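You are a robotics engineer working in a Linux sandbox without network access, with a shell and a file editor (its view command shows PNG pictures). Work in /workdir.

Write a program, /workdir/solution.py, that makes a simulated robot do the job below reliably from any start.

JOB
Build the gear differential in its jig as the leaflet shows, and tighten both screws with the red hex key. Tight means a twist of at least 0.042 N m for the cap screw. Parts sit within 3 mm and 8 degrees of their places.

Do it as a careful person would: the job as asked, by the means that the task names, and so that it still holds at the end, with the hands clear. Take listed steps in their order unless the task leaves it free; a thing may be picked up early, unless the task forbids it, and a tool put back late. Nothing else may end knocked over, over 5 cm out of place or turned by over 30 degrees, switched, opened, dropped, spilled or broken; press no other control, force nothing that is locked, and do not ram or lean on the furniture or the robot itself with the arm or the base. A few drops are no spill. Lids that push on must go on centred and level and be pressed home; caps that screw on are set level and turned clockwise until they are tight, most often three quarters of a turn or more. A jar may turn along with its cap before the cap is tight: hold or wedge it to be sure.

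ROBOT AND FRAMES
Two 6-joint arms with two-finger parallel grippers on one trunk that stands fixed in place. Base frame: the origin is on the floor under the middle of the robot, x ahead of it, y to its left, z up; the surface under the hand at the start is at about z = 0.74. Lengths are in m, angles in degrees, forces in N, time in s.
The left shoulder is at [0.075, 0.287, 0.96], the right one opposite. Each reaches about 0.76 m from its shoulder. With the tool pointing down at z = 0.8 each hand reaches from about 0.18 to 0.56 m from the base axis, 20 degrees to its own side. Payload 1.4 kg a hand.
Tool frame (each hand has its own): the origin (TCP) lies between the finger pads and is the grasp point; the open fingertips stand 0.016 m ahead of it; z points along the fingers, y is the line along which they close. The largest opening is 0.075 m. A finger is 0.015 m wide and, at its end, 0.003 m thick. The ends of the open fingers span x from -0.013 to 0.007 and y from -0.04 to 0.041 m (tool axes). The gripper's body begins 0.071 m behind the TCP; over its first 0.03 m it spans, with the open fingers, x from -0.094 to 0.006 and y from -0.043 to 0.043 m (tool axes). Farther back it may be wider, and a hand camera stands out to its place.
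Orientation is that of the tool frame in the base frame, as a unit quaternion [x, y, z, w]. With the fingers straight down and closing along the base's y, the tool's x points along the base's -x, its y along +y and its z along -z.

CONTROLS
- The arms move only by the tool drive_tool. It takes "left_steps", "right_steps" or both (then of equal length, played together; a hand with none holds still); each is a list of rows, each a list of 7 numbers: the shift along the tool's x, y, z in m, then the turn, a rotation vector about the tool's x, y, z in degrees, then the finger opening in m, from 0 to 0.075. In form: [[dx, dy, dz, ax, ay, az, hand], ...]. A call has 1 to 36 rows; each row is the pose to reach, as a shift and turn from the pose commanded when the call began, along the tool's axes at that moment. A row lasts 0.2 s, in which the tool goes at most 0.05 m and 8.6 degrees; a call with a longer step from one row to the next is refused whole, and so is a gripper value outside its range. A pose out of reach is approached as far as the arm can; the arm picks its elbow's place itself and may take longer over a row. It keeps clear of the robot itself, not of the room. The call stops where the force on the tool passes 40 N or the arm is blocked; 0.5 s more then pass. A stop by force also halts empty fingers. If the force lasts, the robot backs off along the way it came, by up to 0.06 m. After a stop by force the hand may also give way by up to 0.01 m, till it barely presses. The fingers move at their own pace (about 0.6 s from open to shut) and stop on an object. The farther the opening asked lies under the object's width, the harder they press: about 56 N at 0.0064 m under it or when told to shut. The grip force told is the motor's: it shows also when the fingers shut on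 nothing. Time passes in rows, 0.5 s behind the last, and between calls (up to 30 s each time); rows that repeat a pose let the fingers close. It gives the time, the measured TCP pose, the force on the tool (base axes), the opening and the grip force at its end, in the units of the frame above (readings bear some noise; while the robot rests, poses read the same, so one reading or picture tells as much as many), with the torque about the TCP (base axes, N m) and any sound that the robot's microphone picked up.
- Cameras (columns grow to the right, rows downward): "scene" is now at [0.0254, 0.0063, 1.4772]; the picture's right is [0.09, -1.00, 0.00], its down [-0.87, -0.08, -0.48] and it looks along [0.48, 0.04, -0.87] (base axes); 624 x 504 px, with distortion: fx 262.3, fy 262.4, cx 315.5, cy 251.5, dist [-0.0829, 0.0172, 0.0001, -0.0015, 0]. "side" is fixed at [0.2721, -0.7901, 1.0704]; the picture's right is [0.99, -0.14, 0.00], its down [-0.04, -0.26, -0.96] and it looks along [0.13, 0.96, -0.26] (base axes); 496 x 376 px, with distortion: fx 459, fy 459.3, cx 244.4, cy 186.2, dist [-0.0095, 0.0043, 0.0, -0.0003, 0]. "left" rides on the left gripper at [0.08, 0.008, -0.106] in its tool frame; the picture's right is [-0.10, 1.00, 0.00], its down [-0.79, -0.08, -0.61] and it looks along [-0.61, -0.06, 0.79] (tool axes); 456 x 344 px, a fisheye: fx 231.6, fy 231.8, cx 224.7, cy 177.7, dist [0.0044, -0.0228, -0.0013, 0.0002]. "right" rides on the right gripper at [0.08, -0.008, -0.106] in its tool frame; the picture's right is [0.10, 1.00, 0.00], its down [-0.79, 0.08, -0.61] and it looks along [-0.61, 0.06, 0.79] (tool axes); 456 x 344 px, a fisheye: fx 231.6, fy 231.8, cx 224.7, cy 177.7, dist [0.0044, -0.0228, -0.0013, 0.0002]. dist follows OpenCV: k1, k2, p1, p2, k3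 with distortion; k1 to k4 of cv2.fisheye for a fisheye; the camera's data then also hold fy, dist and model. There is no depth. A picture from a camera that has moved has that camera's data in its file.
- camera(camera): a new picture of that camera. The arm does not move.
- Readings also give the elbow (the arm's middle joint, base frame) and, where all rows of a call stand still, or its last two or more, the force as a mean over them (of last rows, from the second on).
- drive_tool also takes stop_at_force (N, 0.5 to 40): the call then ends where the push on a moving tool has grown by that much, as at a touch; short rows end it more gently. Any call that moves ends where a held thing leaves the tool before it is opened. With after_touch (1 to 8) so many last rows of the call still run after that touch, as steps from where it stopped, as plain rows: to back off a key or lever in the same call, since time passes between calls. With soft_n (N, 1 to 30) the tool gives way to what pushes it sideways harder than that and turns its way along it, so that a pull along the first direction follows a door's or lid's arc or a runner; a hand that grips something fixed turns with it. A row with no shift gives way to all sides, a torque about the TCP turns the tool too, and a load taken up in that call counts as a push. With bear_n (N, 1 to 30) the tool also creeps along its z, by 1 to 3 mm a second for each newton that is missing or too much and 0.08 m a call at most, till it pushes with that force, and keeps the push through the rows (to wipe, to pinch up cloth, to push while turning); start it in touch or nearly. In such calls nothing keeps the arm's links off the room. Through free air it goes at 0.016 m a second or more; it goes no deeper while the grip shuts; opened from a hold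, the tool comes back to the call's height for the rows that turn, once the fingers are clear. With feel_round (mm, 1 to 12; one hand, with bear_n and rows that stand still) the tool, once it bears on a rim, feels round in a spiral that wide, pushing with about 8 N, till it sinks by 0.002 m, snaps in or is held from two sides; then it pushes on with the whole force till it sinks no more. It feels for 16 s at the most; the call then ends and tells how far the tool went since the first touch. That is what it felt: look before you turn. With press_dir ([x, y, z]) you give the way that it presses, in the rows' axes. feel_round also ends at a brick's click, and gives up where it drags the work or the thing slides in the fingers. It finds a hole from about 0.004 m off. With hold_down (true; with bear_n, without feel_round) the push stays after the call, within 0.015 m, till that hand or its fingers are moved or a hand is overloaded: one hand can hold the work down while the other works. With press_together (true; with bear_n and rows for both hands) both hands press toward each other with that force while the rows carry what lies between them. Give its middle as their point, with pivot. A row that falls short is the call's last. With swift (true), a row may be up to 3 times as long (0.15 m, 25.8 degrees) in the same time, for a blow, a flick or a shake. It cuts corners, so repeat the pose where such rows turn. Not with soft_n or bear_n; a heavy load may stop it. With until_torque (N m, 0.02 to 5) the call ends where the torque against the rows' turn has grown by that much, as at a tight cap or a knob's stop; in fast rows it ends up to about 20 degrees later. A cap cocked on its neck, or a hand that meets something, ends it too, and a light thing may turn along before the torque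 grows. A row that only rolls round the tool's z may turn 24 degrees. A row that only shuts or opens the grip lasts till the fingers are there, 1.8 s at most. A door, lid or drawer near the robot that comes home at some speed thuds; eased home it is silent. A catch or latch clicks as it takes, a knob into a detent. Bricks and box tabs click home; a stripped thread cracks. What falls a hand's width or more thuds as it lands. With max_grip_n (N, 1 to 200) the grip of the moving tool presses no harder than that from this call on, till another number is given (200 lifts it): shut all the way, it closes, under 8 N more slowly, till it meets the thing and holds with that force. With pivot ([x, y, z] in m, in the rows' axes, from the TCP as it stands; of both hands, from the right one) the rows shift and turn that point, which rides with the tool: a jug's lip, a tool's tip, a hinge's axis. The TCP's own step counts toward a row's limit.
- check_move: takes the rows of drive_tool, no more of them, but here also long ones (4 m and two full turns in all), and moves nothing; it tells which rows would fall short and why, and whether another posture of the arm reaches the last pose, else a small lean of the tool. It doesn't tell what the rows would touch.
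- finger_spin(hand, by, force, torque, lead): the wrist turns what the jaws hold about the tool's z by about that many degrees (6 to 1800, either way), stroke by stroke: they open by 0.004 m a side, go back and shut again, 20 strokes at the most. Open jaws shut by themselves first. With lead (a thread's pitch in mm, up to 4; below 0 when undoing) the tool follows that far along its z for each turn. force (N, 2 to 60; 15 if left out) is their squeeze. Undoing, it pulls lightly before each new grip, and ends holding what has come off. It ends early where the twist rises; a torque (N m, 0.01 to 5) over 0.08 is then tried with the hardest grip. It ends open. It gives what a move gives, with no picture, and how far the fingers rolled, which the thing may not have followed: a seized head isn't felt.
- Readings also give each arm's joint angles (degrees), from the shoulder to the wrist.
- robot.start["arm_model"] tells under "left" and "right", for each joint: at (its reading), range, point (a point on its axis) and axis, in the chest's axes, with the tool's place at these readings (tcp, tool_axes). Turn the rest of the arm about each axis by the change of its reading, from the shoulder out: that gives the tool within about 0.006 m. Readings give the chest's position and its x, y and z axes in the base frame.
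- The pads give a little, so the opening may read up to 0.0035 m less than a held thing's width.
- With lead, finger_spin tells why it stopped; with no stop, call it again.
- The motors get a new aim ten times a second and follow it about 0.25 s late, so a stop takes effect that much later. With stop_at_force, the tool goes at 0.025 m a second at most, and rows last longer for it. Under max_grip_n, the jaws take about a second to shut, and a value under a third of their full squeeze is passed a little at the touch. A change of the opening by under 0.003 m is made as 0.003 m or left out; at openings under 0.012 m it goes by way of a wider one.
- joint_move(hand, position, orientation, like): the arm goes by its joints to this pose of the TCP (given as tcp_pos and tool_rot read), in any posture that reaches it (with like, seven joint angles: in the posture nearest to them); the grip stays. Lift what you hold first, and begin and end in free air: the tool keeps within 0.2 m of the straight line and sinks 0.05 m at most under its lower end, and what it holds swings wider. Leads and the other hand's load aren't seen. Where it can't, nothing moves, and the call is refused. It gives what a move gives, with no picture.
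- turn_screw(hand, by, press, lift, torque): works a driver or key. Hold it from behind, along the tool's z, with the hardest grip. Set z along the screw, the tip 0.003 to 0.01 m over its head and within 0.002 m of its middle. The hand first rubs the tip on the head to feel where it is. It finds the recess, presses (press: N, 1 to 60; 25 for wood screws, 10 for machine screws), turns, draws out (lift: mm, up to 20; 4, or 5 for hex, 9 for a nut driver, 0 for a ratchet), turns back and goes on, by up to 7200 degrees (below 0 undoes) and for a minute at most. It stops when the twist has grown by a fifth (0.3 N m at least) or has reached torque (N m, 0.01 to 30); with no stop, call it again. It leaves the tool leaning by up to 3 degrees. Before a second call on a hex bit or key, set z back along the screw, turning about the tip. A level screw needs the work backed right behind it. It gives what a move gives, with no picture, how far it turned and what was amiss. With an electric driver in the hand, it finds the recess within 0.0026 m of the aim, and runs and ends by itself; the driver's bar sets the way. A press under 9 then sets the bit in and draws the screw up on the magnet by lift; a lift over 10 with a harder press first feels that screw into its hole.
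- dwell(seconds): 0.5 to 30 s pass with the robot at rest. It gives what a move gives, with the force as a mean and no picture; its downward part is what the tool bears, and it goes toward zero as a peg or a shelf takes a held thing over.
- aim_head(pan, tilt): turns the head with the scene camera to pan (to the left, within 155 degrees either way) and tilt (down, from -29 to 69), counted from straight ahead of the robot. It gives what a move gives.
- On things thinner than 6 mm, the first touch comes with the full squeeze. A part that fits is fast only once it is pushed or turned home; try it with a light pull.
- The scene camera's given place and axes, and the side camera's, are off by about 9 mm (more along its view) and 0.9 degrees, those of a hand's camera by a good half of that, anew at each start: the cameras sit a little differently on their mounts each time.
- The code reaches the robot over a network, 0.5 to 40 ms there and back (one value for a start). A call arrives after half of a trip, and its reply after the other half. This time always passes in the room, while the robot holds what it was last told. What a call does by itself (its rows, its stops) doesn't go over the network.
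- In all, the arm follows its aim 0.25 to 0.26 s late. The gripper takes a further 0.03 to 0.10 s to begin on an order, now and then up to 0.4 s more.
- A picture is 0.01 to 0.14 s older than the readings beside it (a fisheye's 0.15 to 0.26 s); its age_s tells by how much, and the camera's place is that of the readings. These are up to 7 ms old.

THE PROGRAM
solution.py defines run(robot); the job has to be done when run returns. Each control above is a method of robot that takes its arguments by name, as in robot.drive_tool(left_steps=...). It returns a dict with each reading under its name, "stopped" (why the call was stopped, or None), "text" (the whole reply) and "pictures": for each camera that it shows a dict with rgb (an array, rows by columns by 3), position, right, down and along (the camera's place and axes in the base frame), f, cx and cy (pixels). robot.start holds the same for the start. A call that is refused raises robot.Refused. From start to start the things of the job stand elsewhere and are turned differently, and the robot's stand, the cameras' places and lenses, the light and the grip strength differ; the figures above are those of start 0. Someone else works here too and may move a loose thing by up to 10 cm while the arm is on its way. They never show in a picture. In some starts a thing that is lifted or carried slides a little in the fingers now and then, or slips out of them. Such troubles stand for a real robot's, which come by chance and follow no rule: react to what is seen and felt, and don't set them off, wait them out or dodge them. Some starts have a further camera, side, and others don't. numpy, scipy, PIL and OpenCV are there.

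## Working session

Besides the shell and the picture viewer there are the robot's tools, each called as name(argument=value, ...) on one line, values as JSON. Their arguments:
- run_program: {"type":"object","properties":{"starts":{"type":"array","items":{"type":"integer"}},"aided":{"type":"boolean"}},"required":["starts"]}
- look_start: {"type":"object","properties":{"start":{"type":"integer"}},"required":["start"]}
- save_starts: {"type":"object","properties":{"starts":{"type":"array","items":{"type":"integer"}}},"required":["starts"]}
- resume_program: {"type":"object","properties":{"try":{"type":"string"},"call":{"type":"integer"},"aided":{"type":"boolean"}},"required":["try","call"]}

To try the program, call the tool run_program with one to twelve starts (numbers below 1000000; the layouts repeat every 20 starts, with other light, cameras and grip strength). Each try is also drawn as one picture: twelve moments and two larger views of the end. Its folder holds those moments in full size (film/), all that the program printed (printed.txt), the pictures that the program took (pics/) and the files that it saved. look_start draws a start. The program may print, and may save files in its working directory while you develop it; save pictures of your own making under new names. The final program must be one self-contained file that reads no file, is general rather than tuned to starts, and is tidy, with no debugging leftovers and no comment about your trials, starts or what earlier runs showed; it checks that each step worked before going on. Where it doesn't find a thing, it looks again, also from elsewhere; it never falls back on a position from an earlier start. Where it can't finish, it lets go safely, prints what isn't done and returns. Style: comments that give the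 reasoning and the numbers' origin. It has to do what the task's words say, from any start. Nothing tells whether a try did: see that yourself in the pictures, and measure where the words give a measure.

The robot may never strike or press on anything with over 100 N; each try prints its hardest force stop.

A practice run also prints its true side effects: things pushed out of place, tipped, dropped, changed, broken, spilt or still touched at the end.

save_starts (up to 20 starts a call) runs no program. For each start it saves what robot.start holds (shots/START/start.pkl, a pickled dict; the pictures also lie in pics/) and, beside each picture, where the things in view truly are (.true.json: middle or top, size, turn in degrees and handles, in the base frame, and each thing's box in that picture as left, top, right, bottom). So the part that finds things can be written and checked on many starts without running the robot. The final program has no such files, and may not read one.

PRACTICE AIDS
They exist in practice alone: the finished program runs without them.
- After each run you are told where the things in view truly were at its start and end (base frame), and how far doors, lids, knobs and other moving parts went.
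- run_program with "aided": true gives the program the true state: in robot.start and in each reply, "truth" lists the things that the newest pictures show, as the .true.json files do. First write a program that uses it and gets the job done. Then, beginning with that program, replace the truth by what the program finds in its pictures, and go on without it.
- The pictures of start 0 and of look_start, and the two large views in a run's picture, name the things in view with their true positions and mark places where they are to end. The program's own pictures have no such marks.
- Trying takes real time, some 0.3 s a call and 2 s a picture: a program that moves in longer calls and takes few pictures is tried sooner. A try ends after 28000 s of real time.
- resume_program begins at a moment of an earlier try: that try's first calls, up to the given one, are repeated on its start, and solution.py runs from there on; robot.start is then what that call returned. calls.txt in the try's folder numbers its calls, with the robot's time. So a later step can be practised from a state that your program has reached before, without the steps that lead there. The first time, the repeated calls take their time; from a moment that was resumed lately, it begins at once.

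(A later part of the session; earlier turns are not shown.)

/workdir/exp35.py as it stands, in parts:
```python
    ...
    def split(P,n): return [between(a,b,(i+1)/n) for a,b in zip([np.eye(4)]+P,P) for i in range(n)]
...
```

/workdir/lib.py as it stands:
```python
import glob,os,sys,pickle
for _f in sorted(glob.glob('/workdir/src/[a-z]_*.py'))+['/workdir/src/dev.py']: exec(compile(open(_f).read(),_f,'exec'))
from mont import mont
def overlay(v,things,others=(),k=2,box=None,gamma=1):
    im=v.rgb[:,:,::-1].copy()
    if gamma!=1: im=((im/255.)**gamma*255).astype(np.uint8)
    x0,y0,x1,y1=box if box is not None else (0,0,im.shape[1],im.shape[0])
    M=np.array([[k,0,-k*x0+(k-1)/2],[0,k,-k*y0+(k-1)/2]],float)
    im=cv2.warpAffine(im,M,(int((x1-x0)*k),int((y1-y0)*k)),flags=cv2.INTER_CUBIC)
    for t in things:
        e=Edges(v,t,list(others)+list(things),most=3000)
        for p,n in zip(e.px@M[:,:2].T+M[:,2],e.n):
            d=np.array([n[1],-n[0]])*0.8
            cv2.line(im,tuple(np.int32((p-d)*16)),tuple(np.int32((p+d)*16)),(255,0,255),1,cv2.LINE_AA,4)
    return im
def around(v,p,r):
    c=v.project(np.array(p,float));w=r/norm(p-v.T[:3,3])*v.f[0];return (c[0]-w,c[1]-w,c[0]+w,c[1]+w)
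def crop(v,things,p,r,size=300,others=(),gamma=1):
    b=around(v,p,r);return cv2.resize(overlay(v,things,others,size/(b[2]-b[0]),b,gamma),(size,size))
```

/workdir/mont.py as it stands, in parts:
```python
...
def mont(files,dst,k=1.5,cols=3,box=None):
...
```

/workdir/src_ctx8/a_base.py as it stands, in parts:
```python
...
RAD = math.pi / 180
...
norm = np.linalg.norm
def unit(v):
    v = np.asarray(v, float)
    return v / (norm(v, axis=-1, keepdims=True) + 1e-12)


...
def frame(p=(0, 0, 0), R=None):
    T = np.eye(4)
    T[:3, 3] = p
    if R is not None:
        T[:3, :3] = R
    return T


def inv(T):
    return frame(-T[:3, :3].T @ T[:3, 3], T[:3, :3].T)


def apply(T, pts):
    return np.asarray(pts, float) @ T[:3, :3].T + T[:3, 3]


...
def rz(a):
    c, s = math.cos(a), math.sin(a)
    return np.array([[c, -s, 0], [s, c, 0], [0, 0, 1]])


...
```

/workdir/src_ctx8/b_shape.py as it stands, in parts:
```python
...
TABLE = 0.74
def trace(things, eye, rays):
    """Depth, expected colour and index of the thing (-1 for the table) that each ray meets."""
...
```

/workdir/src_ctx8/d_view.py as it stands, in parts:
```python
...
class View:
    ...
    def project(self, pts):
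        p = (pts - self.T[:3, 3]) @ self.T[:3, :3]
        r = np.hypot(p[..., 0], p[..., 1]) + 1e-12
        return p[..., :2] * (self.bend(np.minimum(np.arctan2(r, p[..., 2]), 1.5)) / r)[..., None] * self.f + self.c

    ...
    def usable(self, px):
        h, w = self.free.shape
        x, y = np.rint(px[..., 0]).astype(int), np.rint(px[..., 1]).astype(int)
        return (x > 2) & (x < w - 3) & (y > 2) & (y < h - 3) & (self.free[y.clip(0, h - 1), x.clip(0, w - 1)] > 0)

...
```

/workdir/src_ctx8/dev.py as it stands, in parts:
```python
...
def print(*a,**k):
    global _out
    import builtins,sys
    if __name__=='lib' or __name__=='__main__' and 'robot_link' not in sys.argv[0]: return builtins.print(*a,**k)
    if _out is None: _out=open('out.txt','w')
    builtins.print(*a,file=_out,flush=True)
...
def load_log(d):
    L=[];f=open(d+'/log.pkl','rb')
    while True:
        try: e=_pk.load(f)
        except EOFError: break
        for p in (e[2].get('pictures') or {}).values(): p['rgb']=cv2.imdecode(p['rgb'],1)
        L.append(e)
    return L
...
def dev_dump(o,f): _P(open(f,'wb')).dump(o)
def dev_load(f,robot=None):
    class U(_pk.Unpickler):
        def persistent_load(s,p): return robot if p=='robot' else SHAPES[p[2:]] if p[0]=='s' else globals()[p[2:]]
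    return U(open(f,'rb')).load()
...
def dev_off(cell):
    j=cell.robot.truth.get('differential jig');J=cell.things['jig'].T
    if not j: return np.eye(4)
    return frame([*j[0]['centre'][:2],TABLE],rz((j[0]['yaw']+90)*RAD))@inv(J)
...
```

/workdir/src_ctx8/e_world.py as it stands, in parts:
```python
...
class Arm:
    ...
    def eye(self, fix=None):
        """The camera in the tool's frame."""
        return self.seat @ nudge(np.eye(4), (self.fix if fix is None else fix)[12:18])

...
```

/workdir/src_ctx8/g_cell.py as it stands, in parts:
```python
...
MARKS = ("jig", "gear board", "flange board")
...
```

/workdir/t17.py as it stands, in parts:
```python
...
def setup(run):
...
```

```bash
cd /workdir; sed -n 1,135p src/b_shape.py; cat ft.sh; cat t18.py
```

```text
# ---------------------------------------------------------------------------- solid models

MM = 0.001
# Typical picture colours of an upward face, when the table's wood is scaled to WOOD.
WOOD = (215, 183, 133)
PAINT = dict(wood=WOOD, white=(208, 208, 208), black=(28, 28, 28), dark=(58, 58, 62), finger=(55, 55, 55),
             grey=(160, 160, 164), shade=(85, 85, 90), steel=(170, 170, 172), blue=(98, 134, 168),
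             navy=(35, 55, 80), orange=(235, 125, 30), rust=(185, 75, 8), hole=(70, 30, 8), brass=(190, 150, 65),
             gold=(185, 135, 35), green=(95, 175, 120), cyan=(110, 175, 205), red=(235, 65, 50))


class Cone:
    """A cylinder or frustum (mm) from z0 to z1 along the z of the frame `at`; `cut` removes material."""

    def __init__(self, paint, z0, z1, r0, r1=None, at=None, cut=False, edges=True):
        self.paint, self.cut, self.edges = paint, cut, edges
        self.z, self.r = np.array([z0, z1]) * MM, np.array([r0, r0 if r1 is None else r1]) * MM
        self.T = np.eye(4) if at is None else at
        self.slope = (self.r[1] - self.r[0]) / (self.z[1] - self.z[0])

    def distance(self, pts):
        p = (pts - self.T[:3, 3]) @ self.T[:3, :3]
        side = np.hypot(p[..., 0], p[..., 1]) - self.r[0] - self.slope * (p[..., 2] - self.z[0])
        return np.maximum(side / math.hypot(1, self.slope), np.maximum(self.z[0] - p[..., 2], p[..., 2] - self.z[1]))

    def creases(self, step):
        for z, r in zip(self.z, self.r):
            n = 4 * max(2, round(r * math.pi / 2 / step))
            a = (np.arange(n) + 0.5) * 2 * math.pi / n
            yield (apply(self.T, np.c_[r * np.cos(a), r * np.sin(a), z + 0 * a]),
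                   np.c_[-np.sin(a), np.cos(a), 0 * a] @ self.T[:3, :3].T)

    def limbs(self, eye, step):
        """Points on, and directions of, the two lines that outline the mantle as seen from `eye`."""
        e = (eye - self.T[:3, 3]) @ self.T[:3, :3]
        c = (self.r[0] + self.slope * (e[2] - self.z[0])) / (math.hypot(e[0], e[1]) + 1e-9)
        if abs(c) < 0.97:
            for s in (-1, 1):
                a = math.atan2(e[1], e[0]) + s * math.acos(c)
                yield along(*apply(self.T, np.c_[self.r * math.cos(a), self.r * math.sin(a), self.z]), step)

    def span(self, eye, rays):
        """Where the rays enter and leave."""
        o, d = (eye - self.T[:3, 3]) @ self.T[:3, :3], self.T[:3, :3].T @ rays.T
        dz = d[2] + 1e-12
        s0, s1 = (self.z[0] - o[2]) / dz, (self.z[1] - o[2]) / dz
        r, dr = self.r[0] + self.slope * (o[2] - self.z[0]), self.slope * dz
        a = d[0] ** 2 + d[1] ** 2 - dr ** 2 + 1e-14
        b = o[0] * d[0] + o[1] * d[1] - r * dr
        disc = b * b - a * (o[0] ** 2 + o[1] ** 2 - r * r)
        root = np.sqrt(np.maximum(disc, 0))
        t0, t1 = (-b - root) / a, (-b + root) / a
        t0, t1 = np.where((a < 0) & (dr < 0), -9.0, t0), np.where((a < 0) & (dr > 0), 9.0, t1)
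        return np.where(disc < 0, 9.0, np.maximum(t0, np.minimum(s0, s1))), np.minimum(t1, np.maximum(s0, s1))

    def normal(self, pts):
        p = (pts - self.T[:3, 3]) @ self.T[:3, :3]
        n = unit(p * [1, 1, 0]) - self.slope * Z
        n[p[:, 2] < self.z[0] + 1e-6], n[p[:, 2] > self.z[1] - 1e-6] = -Z, Z
        return unit(n) @ self.T[:3, :3].T


class Block:
    """A convex body with eight corners (mm): two quadrilaterals, joined corner to corner."""

    FACES = ((0, 1, 2, 3), (4, 5, 6, 7), (0, 1, 5, 4), (1, 2, 6, 5), (2, 3, 7, 6), (3, 0, 4, 7))
    EDGES = ((0, 1), (1, 2), (2, 3), (3, 0), (4, 5), (5, 6), (6, 7), (7, 4), (0, 4), (1, 5), (2, 6), (3, 7))

    def __init__(self, paint, corners, at=None, cut=False, edges=True):
        self.paint, self.cut, self.edges = paint, cut, edges
        self.v = apply(np.eye(4) if at is None else at, np.array(corners) * MM)
        f = self.v[np.array(self.FACES)]
        n = unit(np.cross(f[:, 2] - f[:, 0], f[:, 3] - f[:, 1]) * 1e6)
        self.n = n * np.sign(((f.mean(1) - self.v.mean(0)) * n).sum(1))[:, None]
        self.d = (f.mean(1) * self.n).sum(1)

    def distance(self, pts):
        return (pts @ self.n.T - self.d).max(-1)

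    def creases(self, step):
        return (along(self.v[i], self.v[j], step) for i, j in self.EDGES)

    def limbs(self, eye, step):
        return ()

    def span(self, eye, rays):
        speed = self.n @ rays.T + 1e-12
        t = (self.d - self.n @ eye)[:, None] / speed
        return np.where(speed < 0, t, -9.0).max(0), np.where(speed > 0, t, 9.0).min(0)

    def normal(self, pts):
        return self.n[(pts @ self.n.T - self.d).argmax(1)]


def along(a, b, step):
    n = max(1, round(norm(b - a) / step))
    return a + (b - a) * ((np.arange(n) + 0.5) / n)[:, None], np.tile(unit(b - a), (n, 1))


def box(paint, z0, z1, wx, wy, **more):
    return Block(paint, [(sx * wx / 2, sy * wy / 2, z) for z in (z0, z1)
                         for sx, sy in ((-1, -1), (1, -1), (1, 1), (-1, 1))], **more)


def spot(x, y, z=0, turn=0):
    """The frame at (x, y, z) mm in axes turned about z by `turn` degrees."""
    return frame(rz(turn * RAD) @ np.array([x, y, z]) * MM, rz(turn * RAD))


class Shape:
    """Convex pieces laid over one another in order; a later piece overrides the earlier ones.

    Its edges are sampled every `step` mm, and looked for where their colour step is over `contrast`.
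    """

    def __init__(self, pieces, step, contrast=25):
        self.pieces, self.step, self.contrast = pieces, step * MM, contrast
        self.solid = np.array([not p.cut for p in pieces])
        self.colour = np.array([PAINT[p.paint] for p in pieces], float)
        found = [(pts, tan, np.full(len(pts), i)) for i, p in enumerate(pieces) for pts, tan in p.creases(self.step)]
        pts, tan, owner = (np.concatenate(a) for a in zip(*found))
        hull = pts[self.solid[owner]]
        self.lo, self.hi = hull.min(0), hull.max(0)
        self.mid = (self.lo + self.hi) / 2
        self.radius = norm(hull - self.mid, axis=1).max() + self.step
        # A piece's edge is an edge of the whole only where there is both air and material round it.
        u = unit(np.cross(tan, [0.31, 0.53, 0.79]))
        v = np.cross(tan, u)
        filled = sum(self.distance(pts + 1e-4 * (math.cos(a) * u + math.sin(a) * v)) < 0 for a in np.arange(12) * 0.524)
        keep = (filled > 0) & (filled < 12) & np.array([p.edges for p in pieces])[owner]
        self.pts, self.tan, self.owner = pts[keep], tan[keep], owner[keep]
        self.skin = pts[(filled > 0) & (filled < 12)]

export OMP_NUM_THREADS=1 OPENBLAS_NUM_THREADS=1; (python3 t18.py 0 1 2 3 4 > /tmp/f1.txt 2>&1 &  python3 t18.py 5 6 7 8 9 > /tmp/f2.txt 2>&1; wait); cat /tmp/f1.txt /tmp/f2.txt | grep -E "RES|Error|line" | grep -E "BAD|MISS|Error|line"
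from t17 import *
from lib import _tm
TN={'key':'red hex key','case':'differential case','gasket':'gasket','bearing':'hub bearing','ring':'ring gear','cross':'planet cross','sun':'sun gear','cup':'drive cup','screw':'cap screw'}
for k in map(int,sys.argv[1:]):
    run=RUNS[k];T,V,M,walls,table=setup(run);t0=_tm.time();F=Finder(V,M,walls,table);print('RUN',run[-2:],'%.1f'%(_tm.time()-t0));al=[]
    for kind in LOOKS:
        t0=_tm.time();n=1+(kind in('sun','screw'));got=F.find(kind,n);ts=[t for t in T if t['name']==TN[kind]];o=''
        for me,th,cov in got:
            t=min(ts,key=lambda t:norm(th.centre()-t['centre']),default=None);al.append(th)
            if t: o+=' | %.2f'%me+' %s tilt %.0f/%d yaw %.0f'%(((th.centre()-t['centre'])*1e3).round(0),math.acos(th.T[2,2])/RAD,t['tilt'],wrap(math.atan2(th.T[1,0],th.T[0,0])/RAD-t['yaw'],360/max(1,FOLDS[kind][1]))*(FOLDS[kind][1]>0))
            if not t or norm(th.centre()-t['centre'])>.005 or abs(math.acos(th.T[2,2])/RAD-t['tilt'])>8: o+=' BAD'
        print('RES',run[-2:],kind,o,'MISSING'*(len(got)<n),'%.1fs'%(_tm.time()-t0))
    dev_dump(al,'/tmp/found%d.pkl'%k)
```

```bash
cd /workdir; ls -d runs/012_* runs/03[1-6]_* | tr '\n' ' '; grep -H "THING cup" runs/03*/out.txt | cut -c1-170; cat t17.py; sed -n 135,210p src/b_shape.py
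```

```text
runs/012_start22 runs/012_start23 runs/012_start24 runs/012_start26 runs/012_start27 runs/012_start29 runs/012_start31 runs/012_start32 runs/012_start33 runs/012_start35 runs/012_start37 runs/012_start38 runs/031_start41 runs/031_start42 runs/031_start44 runs/031_start47 runs/031_start52 runs/032_start61 runs/032_start62 runs/032_start64 runs/032_start66 runs/032_start67 runs/032_start72 runs/033_start61 runs/033_start62 runs/033_start64 runs/033_start66 runs/033_start67 runs/033_start72 runs/034_start64 runs/035_start64 runs/036_start81 runs/036_start82 runs/036_start84 runs/036_start86 runs/036_start87 runs/036_start92 runs/036_start95 runs/036_start99 runs/031_start41/out.txt:  THING cup found 0.80 [269.8 192.2 759.1] tilt 0 yaw 145 | truth [ 0.2 -0.2 -0.1] tilt 0 yaw 57
runs/031_start42/out.txt:  THING cup found 0.76 [235.7 177.2 747.2] tilt 90 yaw 84 | truth [ 0.3 -0.2  0.8] tilt 88 yaw -96
runs/031_start44/out.txt:  THING cup found 0.54 [387.4 223.6 746.7] tilt 95 yaw 73 | truth [-1.4 -0.6  1.3] tilt 90 yaw 90
runs/031_start47/out.txt:  THING cup found 0.80 [319.4 216.5 758.2] tilt 0 yaw 90 | truth [-0.4  0.5  0.8] tilt 0 yaw 0
runs/031_start52/out.txt:  THING cup found 0.98 [459.6 238.9 750.7] tilt 0 yaw 159 | truth [0.4 0.1 0.3] tilt 0 yaw -111
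runs/033_start61/out.txt:  THING cup found 0.79 [269.6 191.8 759.1] tilt 0 yaw 145 | truth [ 0.4  0.2 -0.1] tilt 0 yaw 57
runs/033_start62/out.txt:  THING cup found 0.65 [235.7 178.1 748.8] tilt 84 yaw 82 | truth [-0.7 -0.1 -0.8] tilt 88 yaw -96
runs/033_start64/out.txt:  THING cup found 0.63 [386.7 222.2 746.6] tilt 92 yaw 81 | truth [-0.7  0.8  1.4] tilt 90 yaw 90
runs/033_start66/out.txt:  THING cup found 0.63 [519.2 431.1 747.4] tilt 85 yaw 166 | truth [-1.2 -0.1  0.6] tilt 90 yaw -5
runs/033_start67/out.txt:  THING cup found 0.87 [319.3 216.9 758.3] tilt 0 yaw 90 | truth [-0.3  0.1  0.7] tilt 0 yaw 0
runs/033_start72/out.txt:  THING cup found 0.89 [460.  238.9 749.5] tilt 0 yaw 162 | truth [0.  0.1 1.5] tilt 0 yaw -111
runs/036_start81/out.txt:  THING cup found 0.81 [269.7 192.  759.4] tilt 0 yaw 146 | truth [ 0.3  0.  -0.4] tilt 0 yaw 57
runs/036_start81/out.txt:  THING cup found 0.74 [269.9 191.9 758.7] tilt 0 yaw 147 | truth [0.1 0.1 0.3] tilt 0 yaw 57
runs/036_start81/out.txt:  THING cup placed [355.2  20.2 839.6] tilt 0 yaw 103 | truth [-85.2 171.8 -80.6] tilt 0 yaw 57 BAD
runs/036_start82/out.txt:  THING cup found 0.67 [236.  176.8 746.7] tilt 95 yaw 100 | truth [-0.   0.2  1.3] tilt 88 yaw -96 BAD
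runs/036_start82/out.txt:  THING cup found 0.53 [235.8 177.  747.7] tilt 92 yaw 88 | truth [0.2 0.  0.3] tilt 88 yaw -96
runs/036_start82/out.txt:  THING cup found 0.48 [235.1 181.2 750.5] tilt 93 yaw -116 | truth [ 0.9 -4.2 -2.5] tilt 88 yaw -96 BAD
runs/036_start82/out.txt:  THING cup found 0.52 [235.9 181.  750. ] tilt 93 yaw 85 | truth [ 0.1 -4.  -2. ] tilt 88 yaw -96 BAD
runs/036_start82/out.txt:  THING cup found 0.58 [231.6 181.7 748.2] tilt 95 yaw 95 | truth [ 0.4  0.3 -0.2] tilt 88 yaw -94 BAD
runs/036_start82/out.txt:  THING cup found 0.74 [232.  181.5 746.9] tilt 89 yaw 78 | truth [-0.   0.5  1.1] tilt 88 yaw -94
runs/036_start82/out.txt:  THING cup found 0.51 [232.3 181.7 747.7] tilt 96 yaw 84 | truth [-0.3  0.3  0.3] tilt 88 yaw -94 BAD
runs/036_start84/out.txt:  THING cup found 0.77 [385.5 222.5 747.1] tilt 91 yaw 171 | truth [0.5 0.5 0.9] tilt 90 yaw 90
runs/036_start86/out.txt:  THING cup found 0.48 [514.4 427.3 753.2] tilt 28 yaw 100 | truth [ 3.6  3.7 -5.2] tilt 90 yaw -5 BAD
runs/036_start87/out.txt:  THING cup found 0.84 [319.4 217.1 759. ] tilt 0 yaw 90 | truth [-0.4 -0.1 -0. ] tilt 0 yaw 0
runs/036_start87/out.txt:  THING cup found 0.82 [319.3 216.7 758.2] tilt 0 yaw 89 | truth [-0.3  0.3  0.8] tilt 0 yaw 0
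runs/036_start87/out.txt:  THING cup placed [354.6  21.1 839.7] tilt 0 yaw -76 | truth [ 0.4 -0.1  0.3] tilt 0 yaw -165
runs/036_start92/out.txt:  THING cup found 0.87 [459.9 238.7 750. ] tilt 0 yaw 159 | truth [0.1 0.3 1. ] tilt 0 yaw -111
runs/036_start92/out.txt:  THING cup found 0.81 [459.9 238.2 750.8] tilt 0 yaw 159 | truth [0.1 0.8 0.2] tilt 0 yaw -111
runs/036_start92/out.txt:  THING cup found 0.79 [459.9 238.2 750.5] tilt 0 yaw -21 | truth [0.1 0.8 0.5] tilt 0 yaw -111
runs/036_start92/out.txt:  THING cup placed [404.9 -79.7 839.9] tilt 0 yaw -32 | truth [0.1 0.7 0.1] tilt 0 yaw -122
runs/036_start95/out.txt:  THING cup found 0.87 [386.5 194.7 758. ] tilt 0 yaw 89 | truth [-0.5  0.3  1. ] tilt 0 yaw 178
runs/036_start95/out.txt:  THING cup found 0.78 [386.3 194.4 757.6] tilt 0 yaw 88 | truth [-0.3  0.6  1.4] tilt 0 yaw 178
runs/036_start95/out.txt:  THING cup placed [355.2 -30.  840. ] tilt 0 yaw 14 | truth [-0.2  0.   0. ] tilt 0 yaw 104
runs/036_start99/out.txt:  THING cup found 0.69 [305.  165.9 748.4] tilt 86 yaw -10 | truth [-1.   0.1 -0.4] tilt 88 yaw -17
runs/036_start99/out.txt:  THING cup found 0.54 [305.4 166.2 750.2] tilt 84 yaw -7 | truth [-1.4 -0.2 -2.2] tilt 88 yaw -17
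runs/036_start99/out.txt:  THING cup placed [355.   70.4 839.8] tilt 0 yaw -123 | truth [-0.   0.6  0.2] tilt 0 yaw 147
from ds import *
from lib import _tm
def setup(run):
    T,V,sc,L=dataset(run);v=View(sc);v.balance();table,marks,walls=furniture(v)
    th=dev_load(sorted(glob.glob(run+'/v/*.pkl'))[-1])[1];M=[t for t in th if t.name in MARKS]
    if len(M)<3:
        for n in MARKS:
            if n not in [t.name for t in M]:
                t=[t for t in T if n in t['name']][0];j=Thing(n,SHAPES[n],frame([*t['centre'][:2],TABLE],rz((t['yaw']+90)*RAD)));fit_thing(j,V,[],spread([2,2,.01],[.01,.01,1]),(3,2,2));M.append(j)
    M.sort(key=lambda t:MARKS.index(t.name))
    d=[t for t in M if t.name=='jig'][0].T[:3,3]-marks[0].T[:3,3];table=table+d[:2];walls[0].T[:3,3]+=d
    return T,V,M,walls,table
if __name__=='__main__':
    T,V,M,walls,table=setup(RUNS[int(sys.argv[1])]);ims=[]
    for i in map(int,sys.argv[2:]):
        v=V[i];t0=_tm.time();c=Clues(v,M,walls,table);print(_tm.time()-t0)
        row=[v.rgb[:,:,::-1]]+[np.dstack([(128+127*c.evidence(LOOKS[k])).astype(np.uint8)]*3) for k in os.environ.get('K','sun cup screw').split()]
        ims+=[r[:240] for r in row]
    mont(ims,'view/a.png',1,4)

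    def distance(self, pts):
        """About how far the points are from the surface (negative inside)."""
        d = np.full(pts.shape[:-1], 9.0)
        for p in self.pieces:
            d = np.maximum(d, -p.distance(pts)) if p.cut else np.minimum(d, p.distance(pts))
        return d

    def outline(self, eye):
        found = [(pts, tan, np.full(len(pts), i)) for i, p in enumerate(self.pieces) if p.edges and not p.cut
                 for pts, tan in p.limbs(eye, self.step)]
        return [np.concatenate(a) for a in zip((self.pts, self.tan, self.owner), *found)]

    def cast(self, eye, rays):
        """The distance to the first surface along each ray (9 for a miss), and that surface's piece."""
        spans = np.array([p.span(eye, rays) for p in self.pieces])
        t0, t1 = spans[:, 0], spans[:, 1]
        t = np.where(t0 < t1, np.where(self.solid[:, None], t0, t1), 9.0)
        t[t < 0] = 9.0
        if not self.solid.all():
            inside, probe = np.zeros(t.shape, bool), t + 2e-6
            for j, solid in enumerate(self.solid):
                hit = (t0[j] < probe) & (probe < t1[j])
                inside = inside | hit if solid else inside & ~hit
            t[~inside] = 9.0
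        return t.min(0), t.argmin(0)

    def normals(self, pts, piece):
        n = np.zeros_like(pts)
        for i in np.unique(piece):
            n[piece == i] = self.pieces[i].normal(pts[piece == i]) * (1 if self.solid[i] else -1)
        return n


class Thing:
    """A shape at a place."""

    def __init__(self, name, shape, T=None):
        self.name, self.shape, self.T = name, shape, T

    def at(self, T):
        return Thing(self.name, self.shape, T)

    def distance(self, pts):
        pts = (pts - self.T[:3, 3]) @ self.T[:3, :3]
        # Far from a sharp edge the faces tell too short a distance; the enclosing ball makes up for that.
        return np.maximum(self.shape.distance(pts), norm(pts - self.shape.mid, axis=-1) - self.shape.radius)

    def centre(self):
        return apply(self.T, self.shape.mid)


TABLE = 0.74


def trace(things, eye, rays):
    """Depth, expected colour and index of the thing (-1 for the table) that each ray meets."""
    depth = np.where(rays[:, 2] < -0.02, (TABLE - eye[2]) / np.minimum(rays[:, 2], -0.02), 8.0)
    colour, which = np.tile(np.array(WOOD, float), (len(rays), 1)), np.full(len(rays), -1)
    for k, thing in enumerate(things):
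        shape, R = thing.shape, thing.T[:3, :3]
        to = thing.centre() - eye
        near = np.flatnonzero(rays @ to > math.sqrt(to @ to - shape.radius ** 2) if norm(to) > shape.radius
                              else np.ones(len(rays)))
        if len(near):
            o, d = (eye - thing.T[:3, 3]) @ R, rays[near] @ R
            t, piece = shape.cast(o, d)
            hit = t < depth[near]
            near, t, piece = near[hit], t[hit], piece[hit]
            # The light comes from above: walls look about two thirds as bright as tops.
            up = shape.normals(o + t[:, None] * d[hit], piece) @ R[2]
            depth[near], which[near] = t, k
            colour[near] = shape.colour[piece] * (0.68 + 0.32 * np.maximum(up, -0.5))[:, None]
    return depth, colour, which
```

```bash
cd /workdir; cat > t36.py <<'EOF'
from lib import *
import re
def cupviews(run):
    L=load_log(run);c=None
    for e in L:
        for t in e[2].get('truth') or []:
            if t['name']=='drive cup' and c is None: c=t
            if t['name']=='differential jig': j=t
    V=[]
    for f in sorted(glob.glob(run+'/v/*.pkl')):
        d=dev_load(f);v=d[0];th=d[1]
        J=[t for t in th if t.name=='jig']
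        if not J: continue
        off=frame([*j['centre'][:2],TABLE],rz((j['yaw']+90)*RAD))@inv(J[0].T);p=apply(inv(off),c['centre'])
        if v.usable(v.project(p)[None])[0] and trace(v.own,v.T[:3,3],unit(p-v.T[:3,3])[None])[2][0]<0 and norm(p-v.T[:3,3])<.3: V.append((int(f[-8:-4]),v,p,th))
    return c,V
if __name__=='__main__':
    ims=[]
    for run in sys.argv[1:]:
        c,V=cupviews('runs/'+run);print(run,{k:x for k,x in c.items() if k not in('box',)},[(n,round(norm(p-v.T[:3,3]),2)) for n,v,p,_ in V][:40])
        V=[x for x in V if x[0]<40][:4]+sorted([x for x in V if x[0]>=40],key=lambda x:norm(x[2]-x[1].T[:3,3]))[:4]
        for k in range(8):
            im=np.zeros((190,190,3),np.uint8)
            if k<len(V): n,v,p,_=V[k];im=crop(v,[],p,.02,190,gamma=.85);cv2.putText(im,run[-2:]+' %d'%n,(2,12),0,.4,(0,0,255))
            ims.append(im)
    mont(ims,'view/a.png',1,8)
EOF
python3 t36.py 036_start82 036_start84 036_start86 012_start31 036_start99 033_start66 | cut -c1-700
```

```text
036_start82 {'name': 'drive cup', 'centre': [0.236, 0.177, 0.748], 'size': [0.016, 0.016, 0.022], 'yaw': -96.0, 'tilt': 88, 'foot_top_z': [0.737, 0.759]} [(13, np.float64(0.22)), (15, np.float64(0.25)), (31, np.float64(0.25)), (35, np.float64(0.25)), (37, np.float64(0.25)), (39, np.float64(0.24)), (75, np.float64(0.25)), (81, np.float64(0.22)), (83, np.float64(0.19)), (85, np.float64(0.18)), (92, np.float64(0.18)), (95, np.float64(0.18)), (97, np.float64(0.21)), (116, np.float64(0.24)), (122, np.float64(0.23)), (148, np.float64(0.22)), (167, np.float64(0.26)), (177, np.float64(0.29)), (185, np.float64(0.22)), (187, np.float64(0.24)), (203, np.float64(0.24)), (1067, np.float64(0.18)), (1069, 
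036_start84 {'name': 'drive cup', 'centre': [0.386, 0.223, 0.748], 'size': [0.016, 0.016, 0.022], 'yaw': 90.0, 'tilt': 90, 'foot_top_z': [0.739, 0.757]} [(14, np.float64(0.23)), (32, np.float64(0.27)), (109, np.float64(0.24)), (113, np.float64(0.2)), (115, np.float64(0.18)), (117, np.float64(0.15)), (122, np.float64(0.14)), (127, np.float64(0.14)), (129, np.float64(0.14)), (131, np.float64(0.17)), (175, np.float64(0.23)), (201, np.float64(0.2)), (203, np.float64(0.21)), (236, np.float64(0.23)), (262, np.float64(0.2)), (264, np.float64(0.21)), (297, np.float64(0.23)), (323, np.float64(0.2)), (325, np.float64(0.21))]
036_start86 {'name': 'drive cup', 'centre': [0.518, 0.431, 0.748], 'size': [0.016, 0.016, 0.022], 'yaw': -5.0, 'tilt': 90, 'foot_top_z': [0.737, 0.759]} [(15, np.float64(0.3)), (17, np.float64(0.24)), (117, np.float64(0.25)), (119, np.float64(0.2)), (121, np.float64(0.23)), (123, np.float64(0.24)), (125, np.float64(0.22)), (127, np.float64(0.21)), (130, np.float64(0.21)), (133, np.float64(0.21)), (135, np.float64(0.23)), (163, np.float64(0.23)), (165, np.float64(0.26)), (169, np.float64(0.22)), (171, np.float64(0.2)), (173, np.float64(0.19)), (182, np.float64(0.18)), (192, np.float64(0.18)), (194, np.float64(0.21)), (212, np.float64(0.19)), (214, np.float64(0.23)), (216, np.float64(0.21)), (
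012_start31 {'name': 'drive cup', 'centre': [0.323, 0.072, 0.748], 'size': [0.016, 0.016, 0.022], 'yaw': -179.0, 'tilt': 90, 'foot_top_z': [0.737, 0.759]} []
036_start99 {'name': 'drive cup', 'centre': [0.304, 0.166, 0.748], 'size': [0.016, 0.016, 0.022], 'yaw': -17.0, 'tilt': 88, 'foot_top_z': [0.737, 0.759]} [(9, np.float64(0.27)), (11, np.float64(0.25)), (13, np.float64(0.26)), (31, np.float64(0.27)), (33, np.float64(0.22)), (35, np.float64(0.23)), (49, np.float64(0.21)), (51, np.float64(0.2)), (55, np.float64(0.2)), (69, np.float64(0.22)), (77, np.float64(0.27)), (96, np.float64(0.24)), (98, np.float64(0.21)), (106, np.float64(0.21)), (121, np.float64(0.24)), (123, np.float64(0.23)), (127, np.float64(0.19)), (129, np.float64(0.19)), (131, np.float64(0.16)), (133, np.float64(0.15)), (142, np.float64(0.15)), (152, np.float64(0.15)), (154, np.fl
033_start66 {'name': 'drive cup', 'centre': [0.518, 0.431, 0.748], 'size': [0.016, 0.016, 0.022], 'yaw': -5.0, 'tilt': 90, 'foot_top_z': [0.737, 0.759]} [(13, np.float64(0.29)), (15, np.float64(0.24)), (96, np.float64(0.25)), (98, np.float64(0.2)), (100, np.float64(0.23)), (102, np.float64(0.25)), (115, np.float64(0.24)), (131, np.float64(0.23)), (133, np.float64(0.26)), (135, np.float64(0.26)), (137, np.float64(0.22)), (139, np.float64(0.2)), (141, np.float64(0.19)), (150, np.float64(0.19)), (160, np.float64(0.19)), (162, np.float64(0.21)), (178, np.float64(0.25)), (180, np.float64(0.2)), (182, np.float64(0.23)), (184, np.float64(0.26)), (186, np.float64(0.27)), (188, np.float64(0.29)), (19
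```

View /workdir/view/a.png

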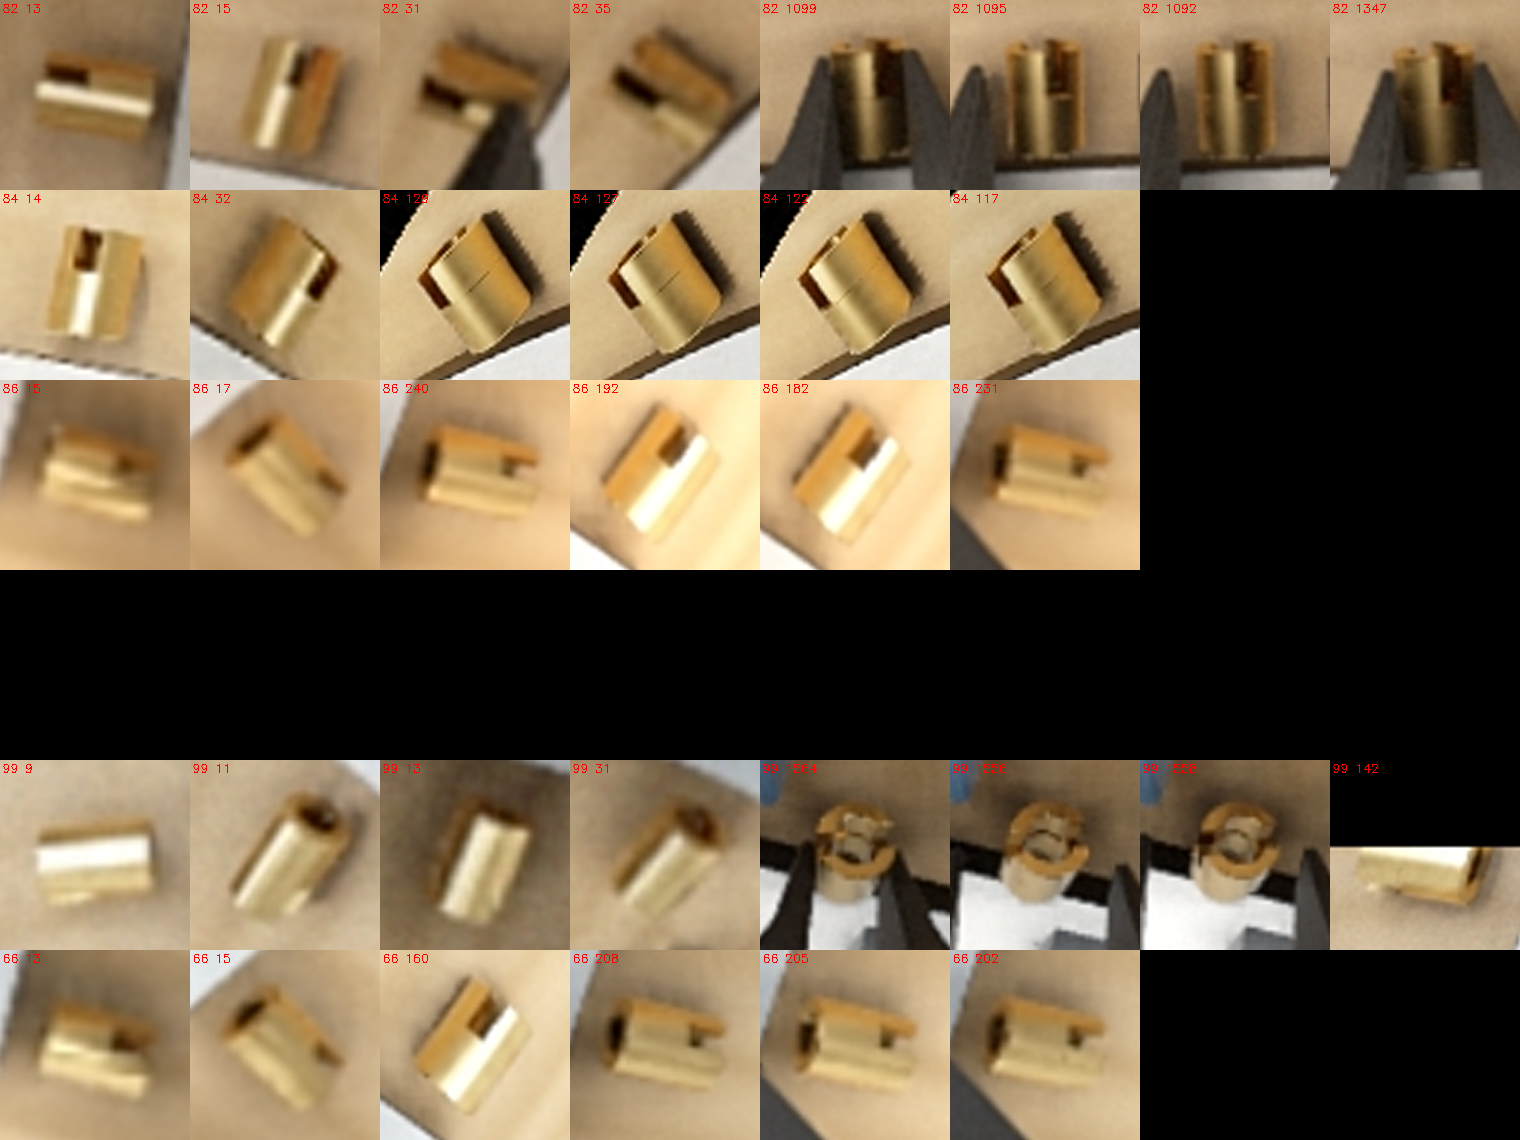

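```bash
cd /workdir; cat > t37.py <<'EOF'
# builds the lying-cup test set
from t36 import *
from t17 import setup
out=[]
for run in '036_start82 033_start62 031_start42 036_start84 033_start64 031_start44 036_start86 033_start66 036_start99 012_start22 012_start24 012_start26 012_start31 036_start87 036_start92 036_start95 036_start81'.split():
    r='runs/'+run
    try:
        T,_,M,walls,table=setup(r)
    except Exception as e: print(run,e);continue
    c=[t for t in T if t['name']=='drive cup'][0];j=[t for t in T if t['name']=='differential jig'][0]
    off=frame([*j['centre'][:2],TABLE],rz((j['yaw']+90)*RAD))@inv(M[0].T);p=apply(inv(off),c['centre']);V=[];known=None
    for f in sorted(glob.glob(r+'/v/*.pkl')):
        d=dev_load(f);v=d[0];n=int(f[-8:-4])
        if known is None and len(d[1])>=12: known=[t for t in d[1] if t.name not in MARKS+('cup',)]
        if run=='036_start82' and n>1095 or run=='036_start99' and n>1555: break
        if run[:3]=='036' and int(run[-2:]) in(87,92,95,81) and 'cup' in d[2] and len([x for x in V if x[2]])>=3: break
        ball=p+.014*np.r_[np.eye(3),-np.eye(3)]
        if v.usable(v.project(ball)).all() and (trace(v.own,v.T[:3,3],unit(ball-v.T[:3,3]))[2]<0).all() and .15<norm(p-v.T[:3,3])<.31: V.append((n,v,'cup' in d[2]))
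    print(run,c['tilt'],c['yaw'],(p*1e3).round(1),[(n,int(norm(p-v.T[:3,3])*100),'*'*w) for n,v,w in V][:50])
    out.append((run,c,p,V,M,walls,table,known or []))
dev_dump(out,'/tmp/cups.pkl')
EOF
time python3 t37.py | sed "s/, '')/)/g" | cut -c1-420
```

```text
marks [(array([354.2, -24.2]), np.float64(0.4)), (array([340. , 179.8]), np.float64(-3.4)), (array([ 362.3, -239.7]), np.float64(2.1))]
036_start82 88 -96.0 [234.3 181.8 748. ] [(13, 22), (15, 24), (31, 25), (35, 24), (37, 25), (75, 25), (81, 21), (83, 19), (85, 17), (92, 17), (95, 17), (97, 20), (167, 25), (177, 28), (185, 22), (187, 24), (203, 24), (1067, 17, '*'), (1069, 17, '*'), (1071, 17, '*'), (1074, 18, '*'), (1076, 18, '*'), (1078, 17, '*'), (1081, 18, '*'), (1083, 18, '*'), (1085, 18, '*'), (1087, 18, '*')]
marks [(array([360.5, -22.7]), np.float64(-0.8)), (array([350.1, 180.8]), np.float64(-4.5)), (array([ 364.8, -236.1]), np.float64(1.1))]
033_start62 88 -96.0 [245.8 186.6 748. ] [(13, 21), (15, 24), (35, 22), (79, 24), (85, 23), (87, 21), (89, 19), (94, 19), (97, 19), (99, 22), (125, 24), (150, 23), (180, 25)]
marks [(array([370.6, -16.8]), np.float64(0.8)), (array([354.6, 189.2]), np.float64(-2.7)), (array([ 381.9, -233.6]), np.float64(2.8))]
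031_start42 88 -96.0 [246.5 188.6 748. ] [(13, 22), (15, 24), (41, 20), (65, 24), (67, 25), (118, 25), (124, 22), (126, 20), (128, 19), (129, 19), (131, 19), (133, 22)]
marks [(array([538.4, -35.8]), np.float64(1.4)), (array([526.8, 179.4]), np.float64(0.4)), (array([ 522.7, -260.9]), np.float64(1.2))]
036_start84 90 90.0 [398.5 218.4 748. ] [(14, 23), (32, 26), (109, 24), (115, 17), (175, 23), (201, 20), (203, 21), (236, 23), (262, 20), (264, 21), (297, 23), (323, 20), (325, 21)]
marks [(array([508.9, -37.5]), np.float64(-0.0)), (array([497.1, 166.6]), np.float64(-0.8)), (array([ 492.5, -249.8]), np.float64(0.7))]
033_start64 90 90.0 [393.2 214.8 748. ] [(15, 23), (33, 27), (118, 23), (124, 18), (171, 23), (197, 20), (199, 21), (279, 23), (305, 20), (307, 21), (377, 23), (403, 20), (405, 21), (483, 23), (509, 20), (511, 21), (629, 20), (809, 20), (969, 23), (995, 20), (997, 21), (1078, 23), (1104, 20), (1106, 21), (1243, 23), (1269, 20), (1271, 21)]
marks [(array([495.7, -18.2]), np.float64(0.3)), (array([483.2, 190.4]), np.float64(-0.2)), (array([ 481.1, -231.9]), np.float64(1.5))]
031_start44 90 90.0 [374.  234.2 748. ] [(15, 23), (33, 27), (90, 27), (147, 27), (207, 27)]
marks [(array([462.7, 107.2]), np.float64(0.2)), (array([447.7, 307.3]), np.float64(-1.6)), (array([ 469.3, -111.6]), np.float64(-2.6))]
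036_start86 90 -5.0 [528.  419.5 748. ] [(15, 29), (17, 23), (117, 25), (119, 20), (121, 23), (123, 24), (125, 22), (127, 21), (130, 21), (133, 21), (135, 23), (163, 22), (165, 26), (169, 21), (171, 19), (173, 18), (182, 18), (192, 18), (194, 21), (212, 19), (214, 22), (216, 21), (218, 22), (220, 19), (222, 18), (231, 18), (240, 18), (242, 20)]
marks [(array([450.1, 140.8]), np.float64(0.6)), (array([436.9, 353.1]), np.float64(-1.7)), (array([455.1, -84.6]), np.float64(-1.9))]
033_start66 90 -5.0 [501.  448.8 748. ] [(13, 28), (15, 23), (96, 24), (98, 19), (100, 23), (131, 23), (133, 26), (137, 21), (139, 19), (141, 18), (150, 18), (160, 18), (162, 20), (178, 24), (180, 19), (182, 23), (184, 25), (186, 26), (188, 29), (190, 28), (192, 19), (194, 22), (196, 21), (198, 22), (200, 20), (202, 18), (205, 18), (208, 18), (210, 21)]
marks [(array([364.2,  61.5]), np.float64(-0.2)), (array([350. , 263.1]), np.float64(-12.5)), (array([ 333.9, -133.2]), np.float64(-0.6))]
036_start99 88 -16.0 [318.3 158.7 748. ] [(9, 27), (11, 25), (13, 25), (15, 30), (31, 26), (33, 21), (35, 22), (71, 30), (121, 24), (123, 22), (127, 19), (177, 28), (288, 30), (291, 30), (294, 30), (336, 24), (338, 30), (359, 29), (361, 26), (362, 26), (364, 24), (366, 22), (369, 26), (376, 26), (386, 28), (388, 29), (425, 24), (457, 29), (459, 30), (462, 30), (487, 29), (489, 29), (492, 29), (626, 22), (843, 22), (9
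marks [(array([346.3, -27.8]), np.float64(0.5)), (array([332.5, 175. ]), np.float64(-3.6)), (array([ 353.6, -241.6]), np.float64(2.3))]
012_start22 88 -96.0 [235.9 177.  748. ] [(13, 21), (15, 25)]
marks [(array([514.5, -33. ]), np.float64(0.0)), (array([502.5, 174.2]), np.float64(-0.5)), (array([ 499.9, -248.8]), np.float64(0.9))]
012_start24 90 90.0 [385.4 222.7 748. ] [(15, 23)]
marks [(array([469.9, 110.3]), np.float64(-0.2)), (array([462.3, 320.8]), np.float64(-2.6)), (array([ 470.8, -114.5]), np.float64(-3.0))]
012_start26 90 -5.0 [518. 431. 748.] [(15, 29), (17, 22)]
marks [(array([352.4, -26. ]), np.float64(0.5)), (array([350. , 191.6]), np.float64(0.5)), (array([ 367.4, -244.1]), np.float64(1.9))]
012_start31 90 -179.0 [323.2  72.2 748. ] [(9, 27), (11, 25), (13, 26)]
marks [(array([361.7,  15.7]), np.float64(0.2)), (array([360.7, 224.6]), np.float64(0.3)), (array([ 385. , -196.6]), np.float64(0.2))]
036_start87 0 0.0 [326.8 212.7 759. ] [(9, 26), (13, 21), (15, 25), (31, 21), (33, 25), (35, 21), (37, 23), (59, 22), (91, 26), (97, 22), (107, 21), (137, 18), (141, 19), (143, 16), (145, 15), (161, 17), (182, 22), (188, 19), (190, 17), (192, 15), (197, 15), (201, 15), (203, 18), (250, 30), (256, 30), (262, 29), (315, 29), (387, 26), (400, 26), (548, 28), (555, 30), (575, 30), (591, 30), (602, 30), (611, 30), (621, 2
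marks [(array([407.4, -65.9]), np.float64(0.3)), (array([417.6, 133.9]), np.float64(-2.4)), (array([ 407.6, -272.8]), np.float64(-0.1))]
036_start92 0 -111.0 [462.1 253.  751. ] [(15, 27), (17, 22), (40, 30), (43, 29), (48, 28), (50, 28), (52, 30), (76, 18), (78, 21), (80, 21), (82, 20), (84, 18), (86, 16), (88, 16), (90, 16), (92, 19), (111, 29), (198, 21), (200, 19), (202, 18), (204, 16), (206, 15), (213, 17), (412, 23), (976, 17, '*'), (978, 17, '*'), (980, 17, '*')]
marks [(array([352.8, -33.4]), np.float64(-0.1)), (array([352.4, 180.1]), np.float64(-0.1)), (array([ 363.6, -244.6]), np.float64(0.4))]
036_start95 0 178.0 [380.7 191.9 759. ] [(9, 27), (13, 24), (15, 26), (31, 21), (144, 24), (146, 19), (148, 23), (150, 22), (152, 20), (154, 18), (157, 18), (159, 18), (161, 21), (183, 21), (187, 23), (189, 21), (191, 20), (198, 20), (200, 20), (202, 21), (224, 20), (226, 17), (228, 18), (230, 19), (232, 17), (234, 15), (235, 15), (237, 15), (239, 18), (392, 21), (394, 23), (396, 17), (483, 21), (485, 23), (574, 22),
marks [(array([335.5,  21.3]), np.float64(-0.4)), (array([335.9, 231.2]), np.float64(-0.3)), (array([ 318.5, -184.4]), np.float64(4.4))]
036_start81 0 57.0 [252.6 194.  759. ] [(9, 24), (13, 21), (15, 25), (33, 21), (35, 18), (37, 17), (39, 15), (57, 16), (80, 29), (182, 25), (248, 28), (251, 28), (255, 28), (256, 28), (258, 26), (259, 28), (269, 27), (281, 28), (285, 27), (291, 27), (300, 28), (307, 28), (311, 27), (315, 28), (320, 28), (493, 25), (508, 26), (589, 25), (674, 22), (1345, 21), (2532, 21), (3099, 19), (3125, 19), (3158, 17, '*'), (3160,
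real	1m59.994s
user	1m51.495s
sys	0m5.519s
```

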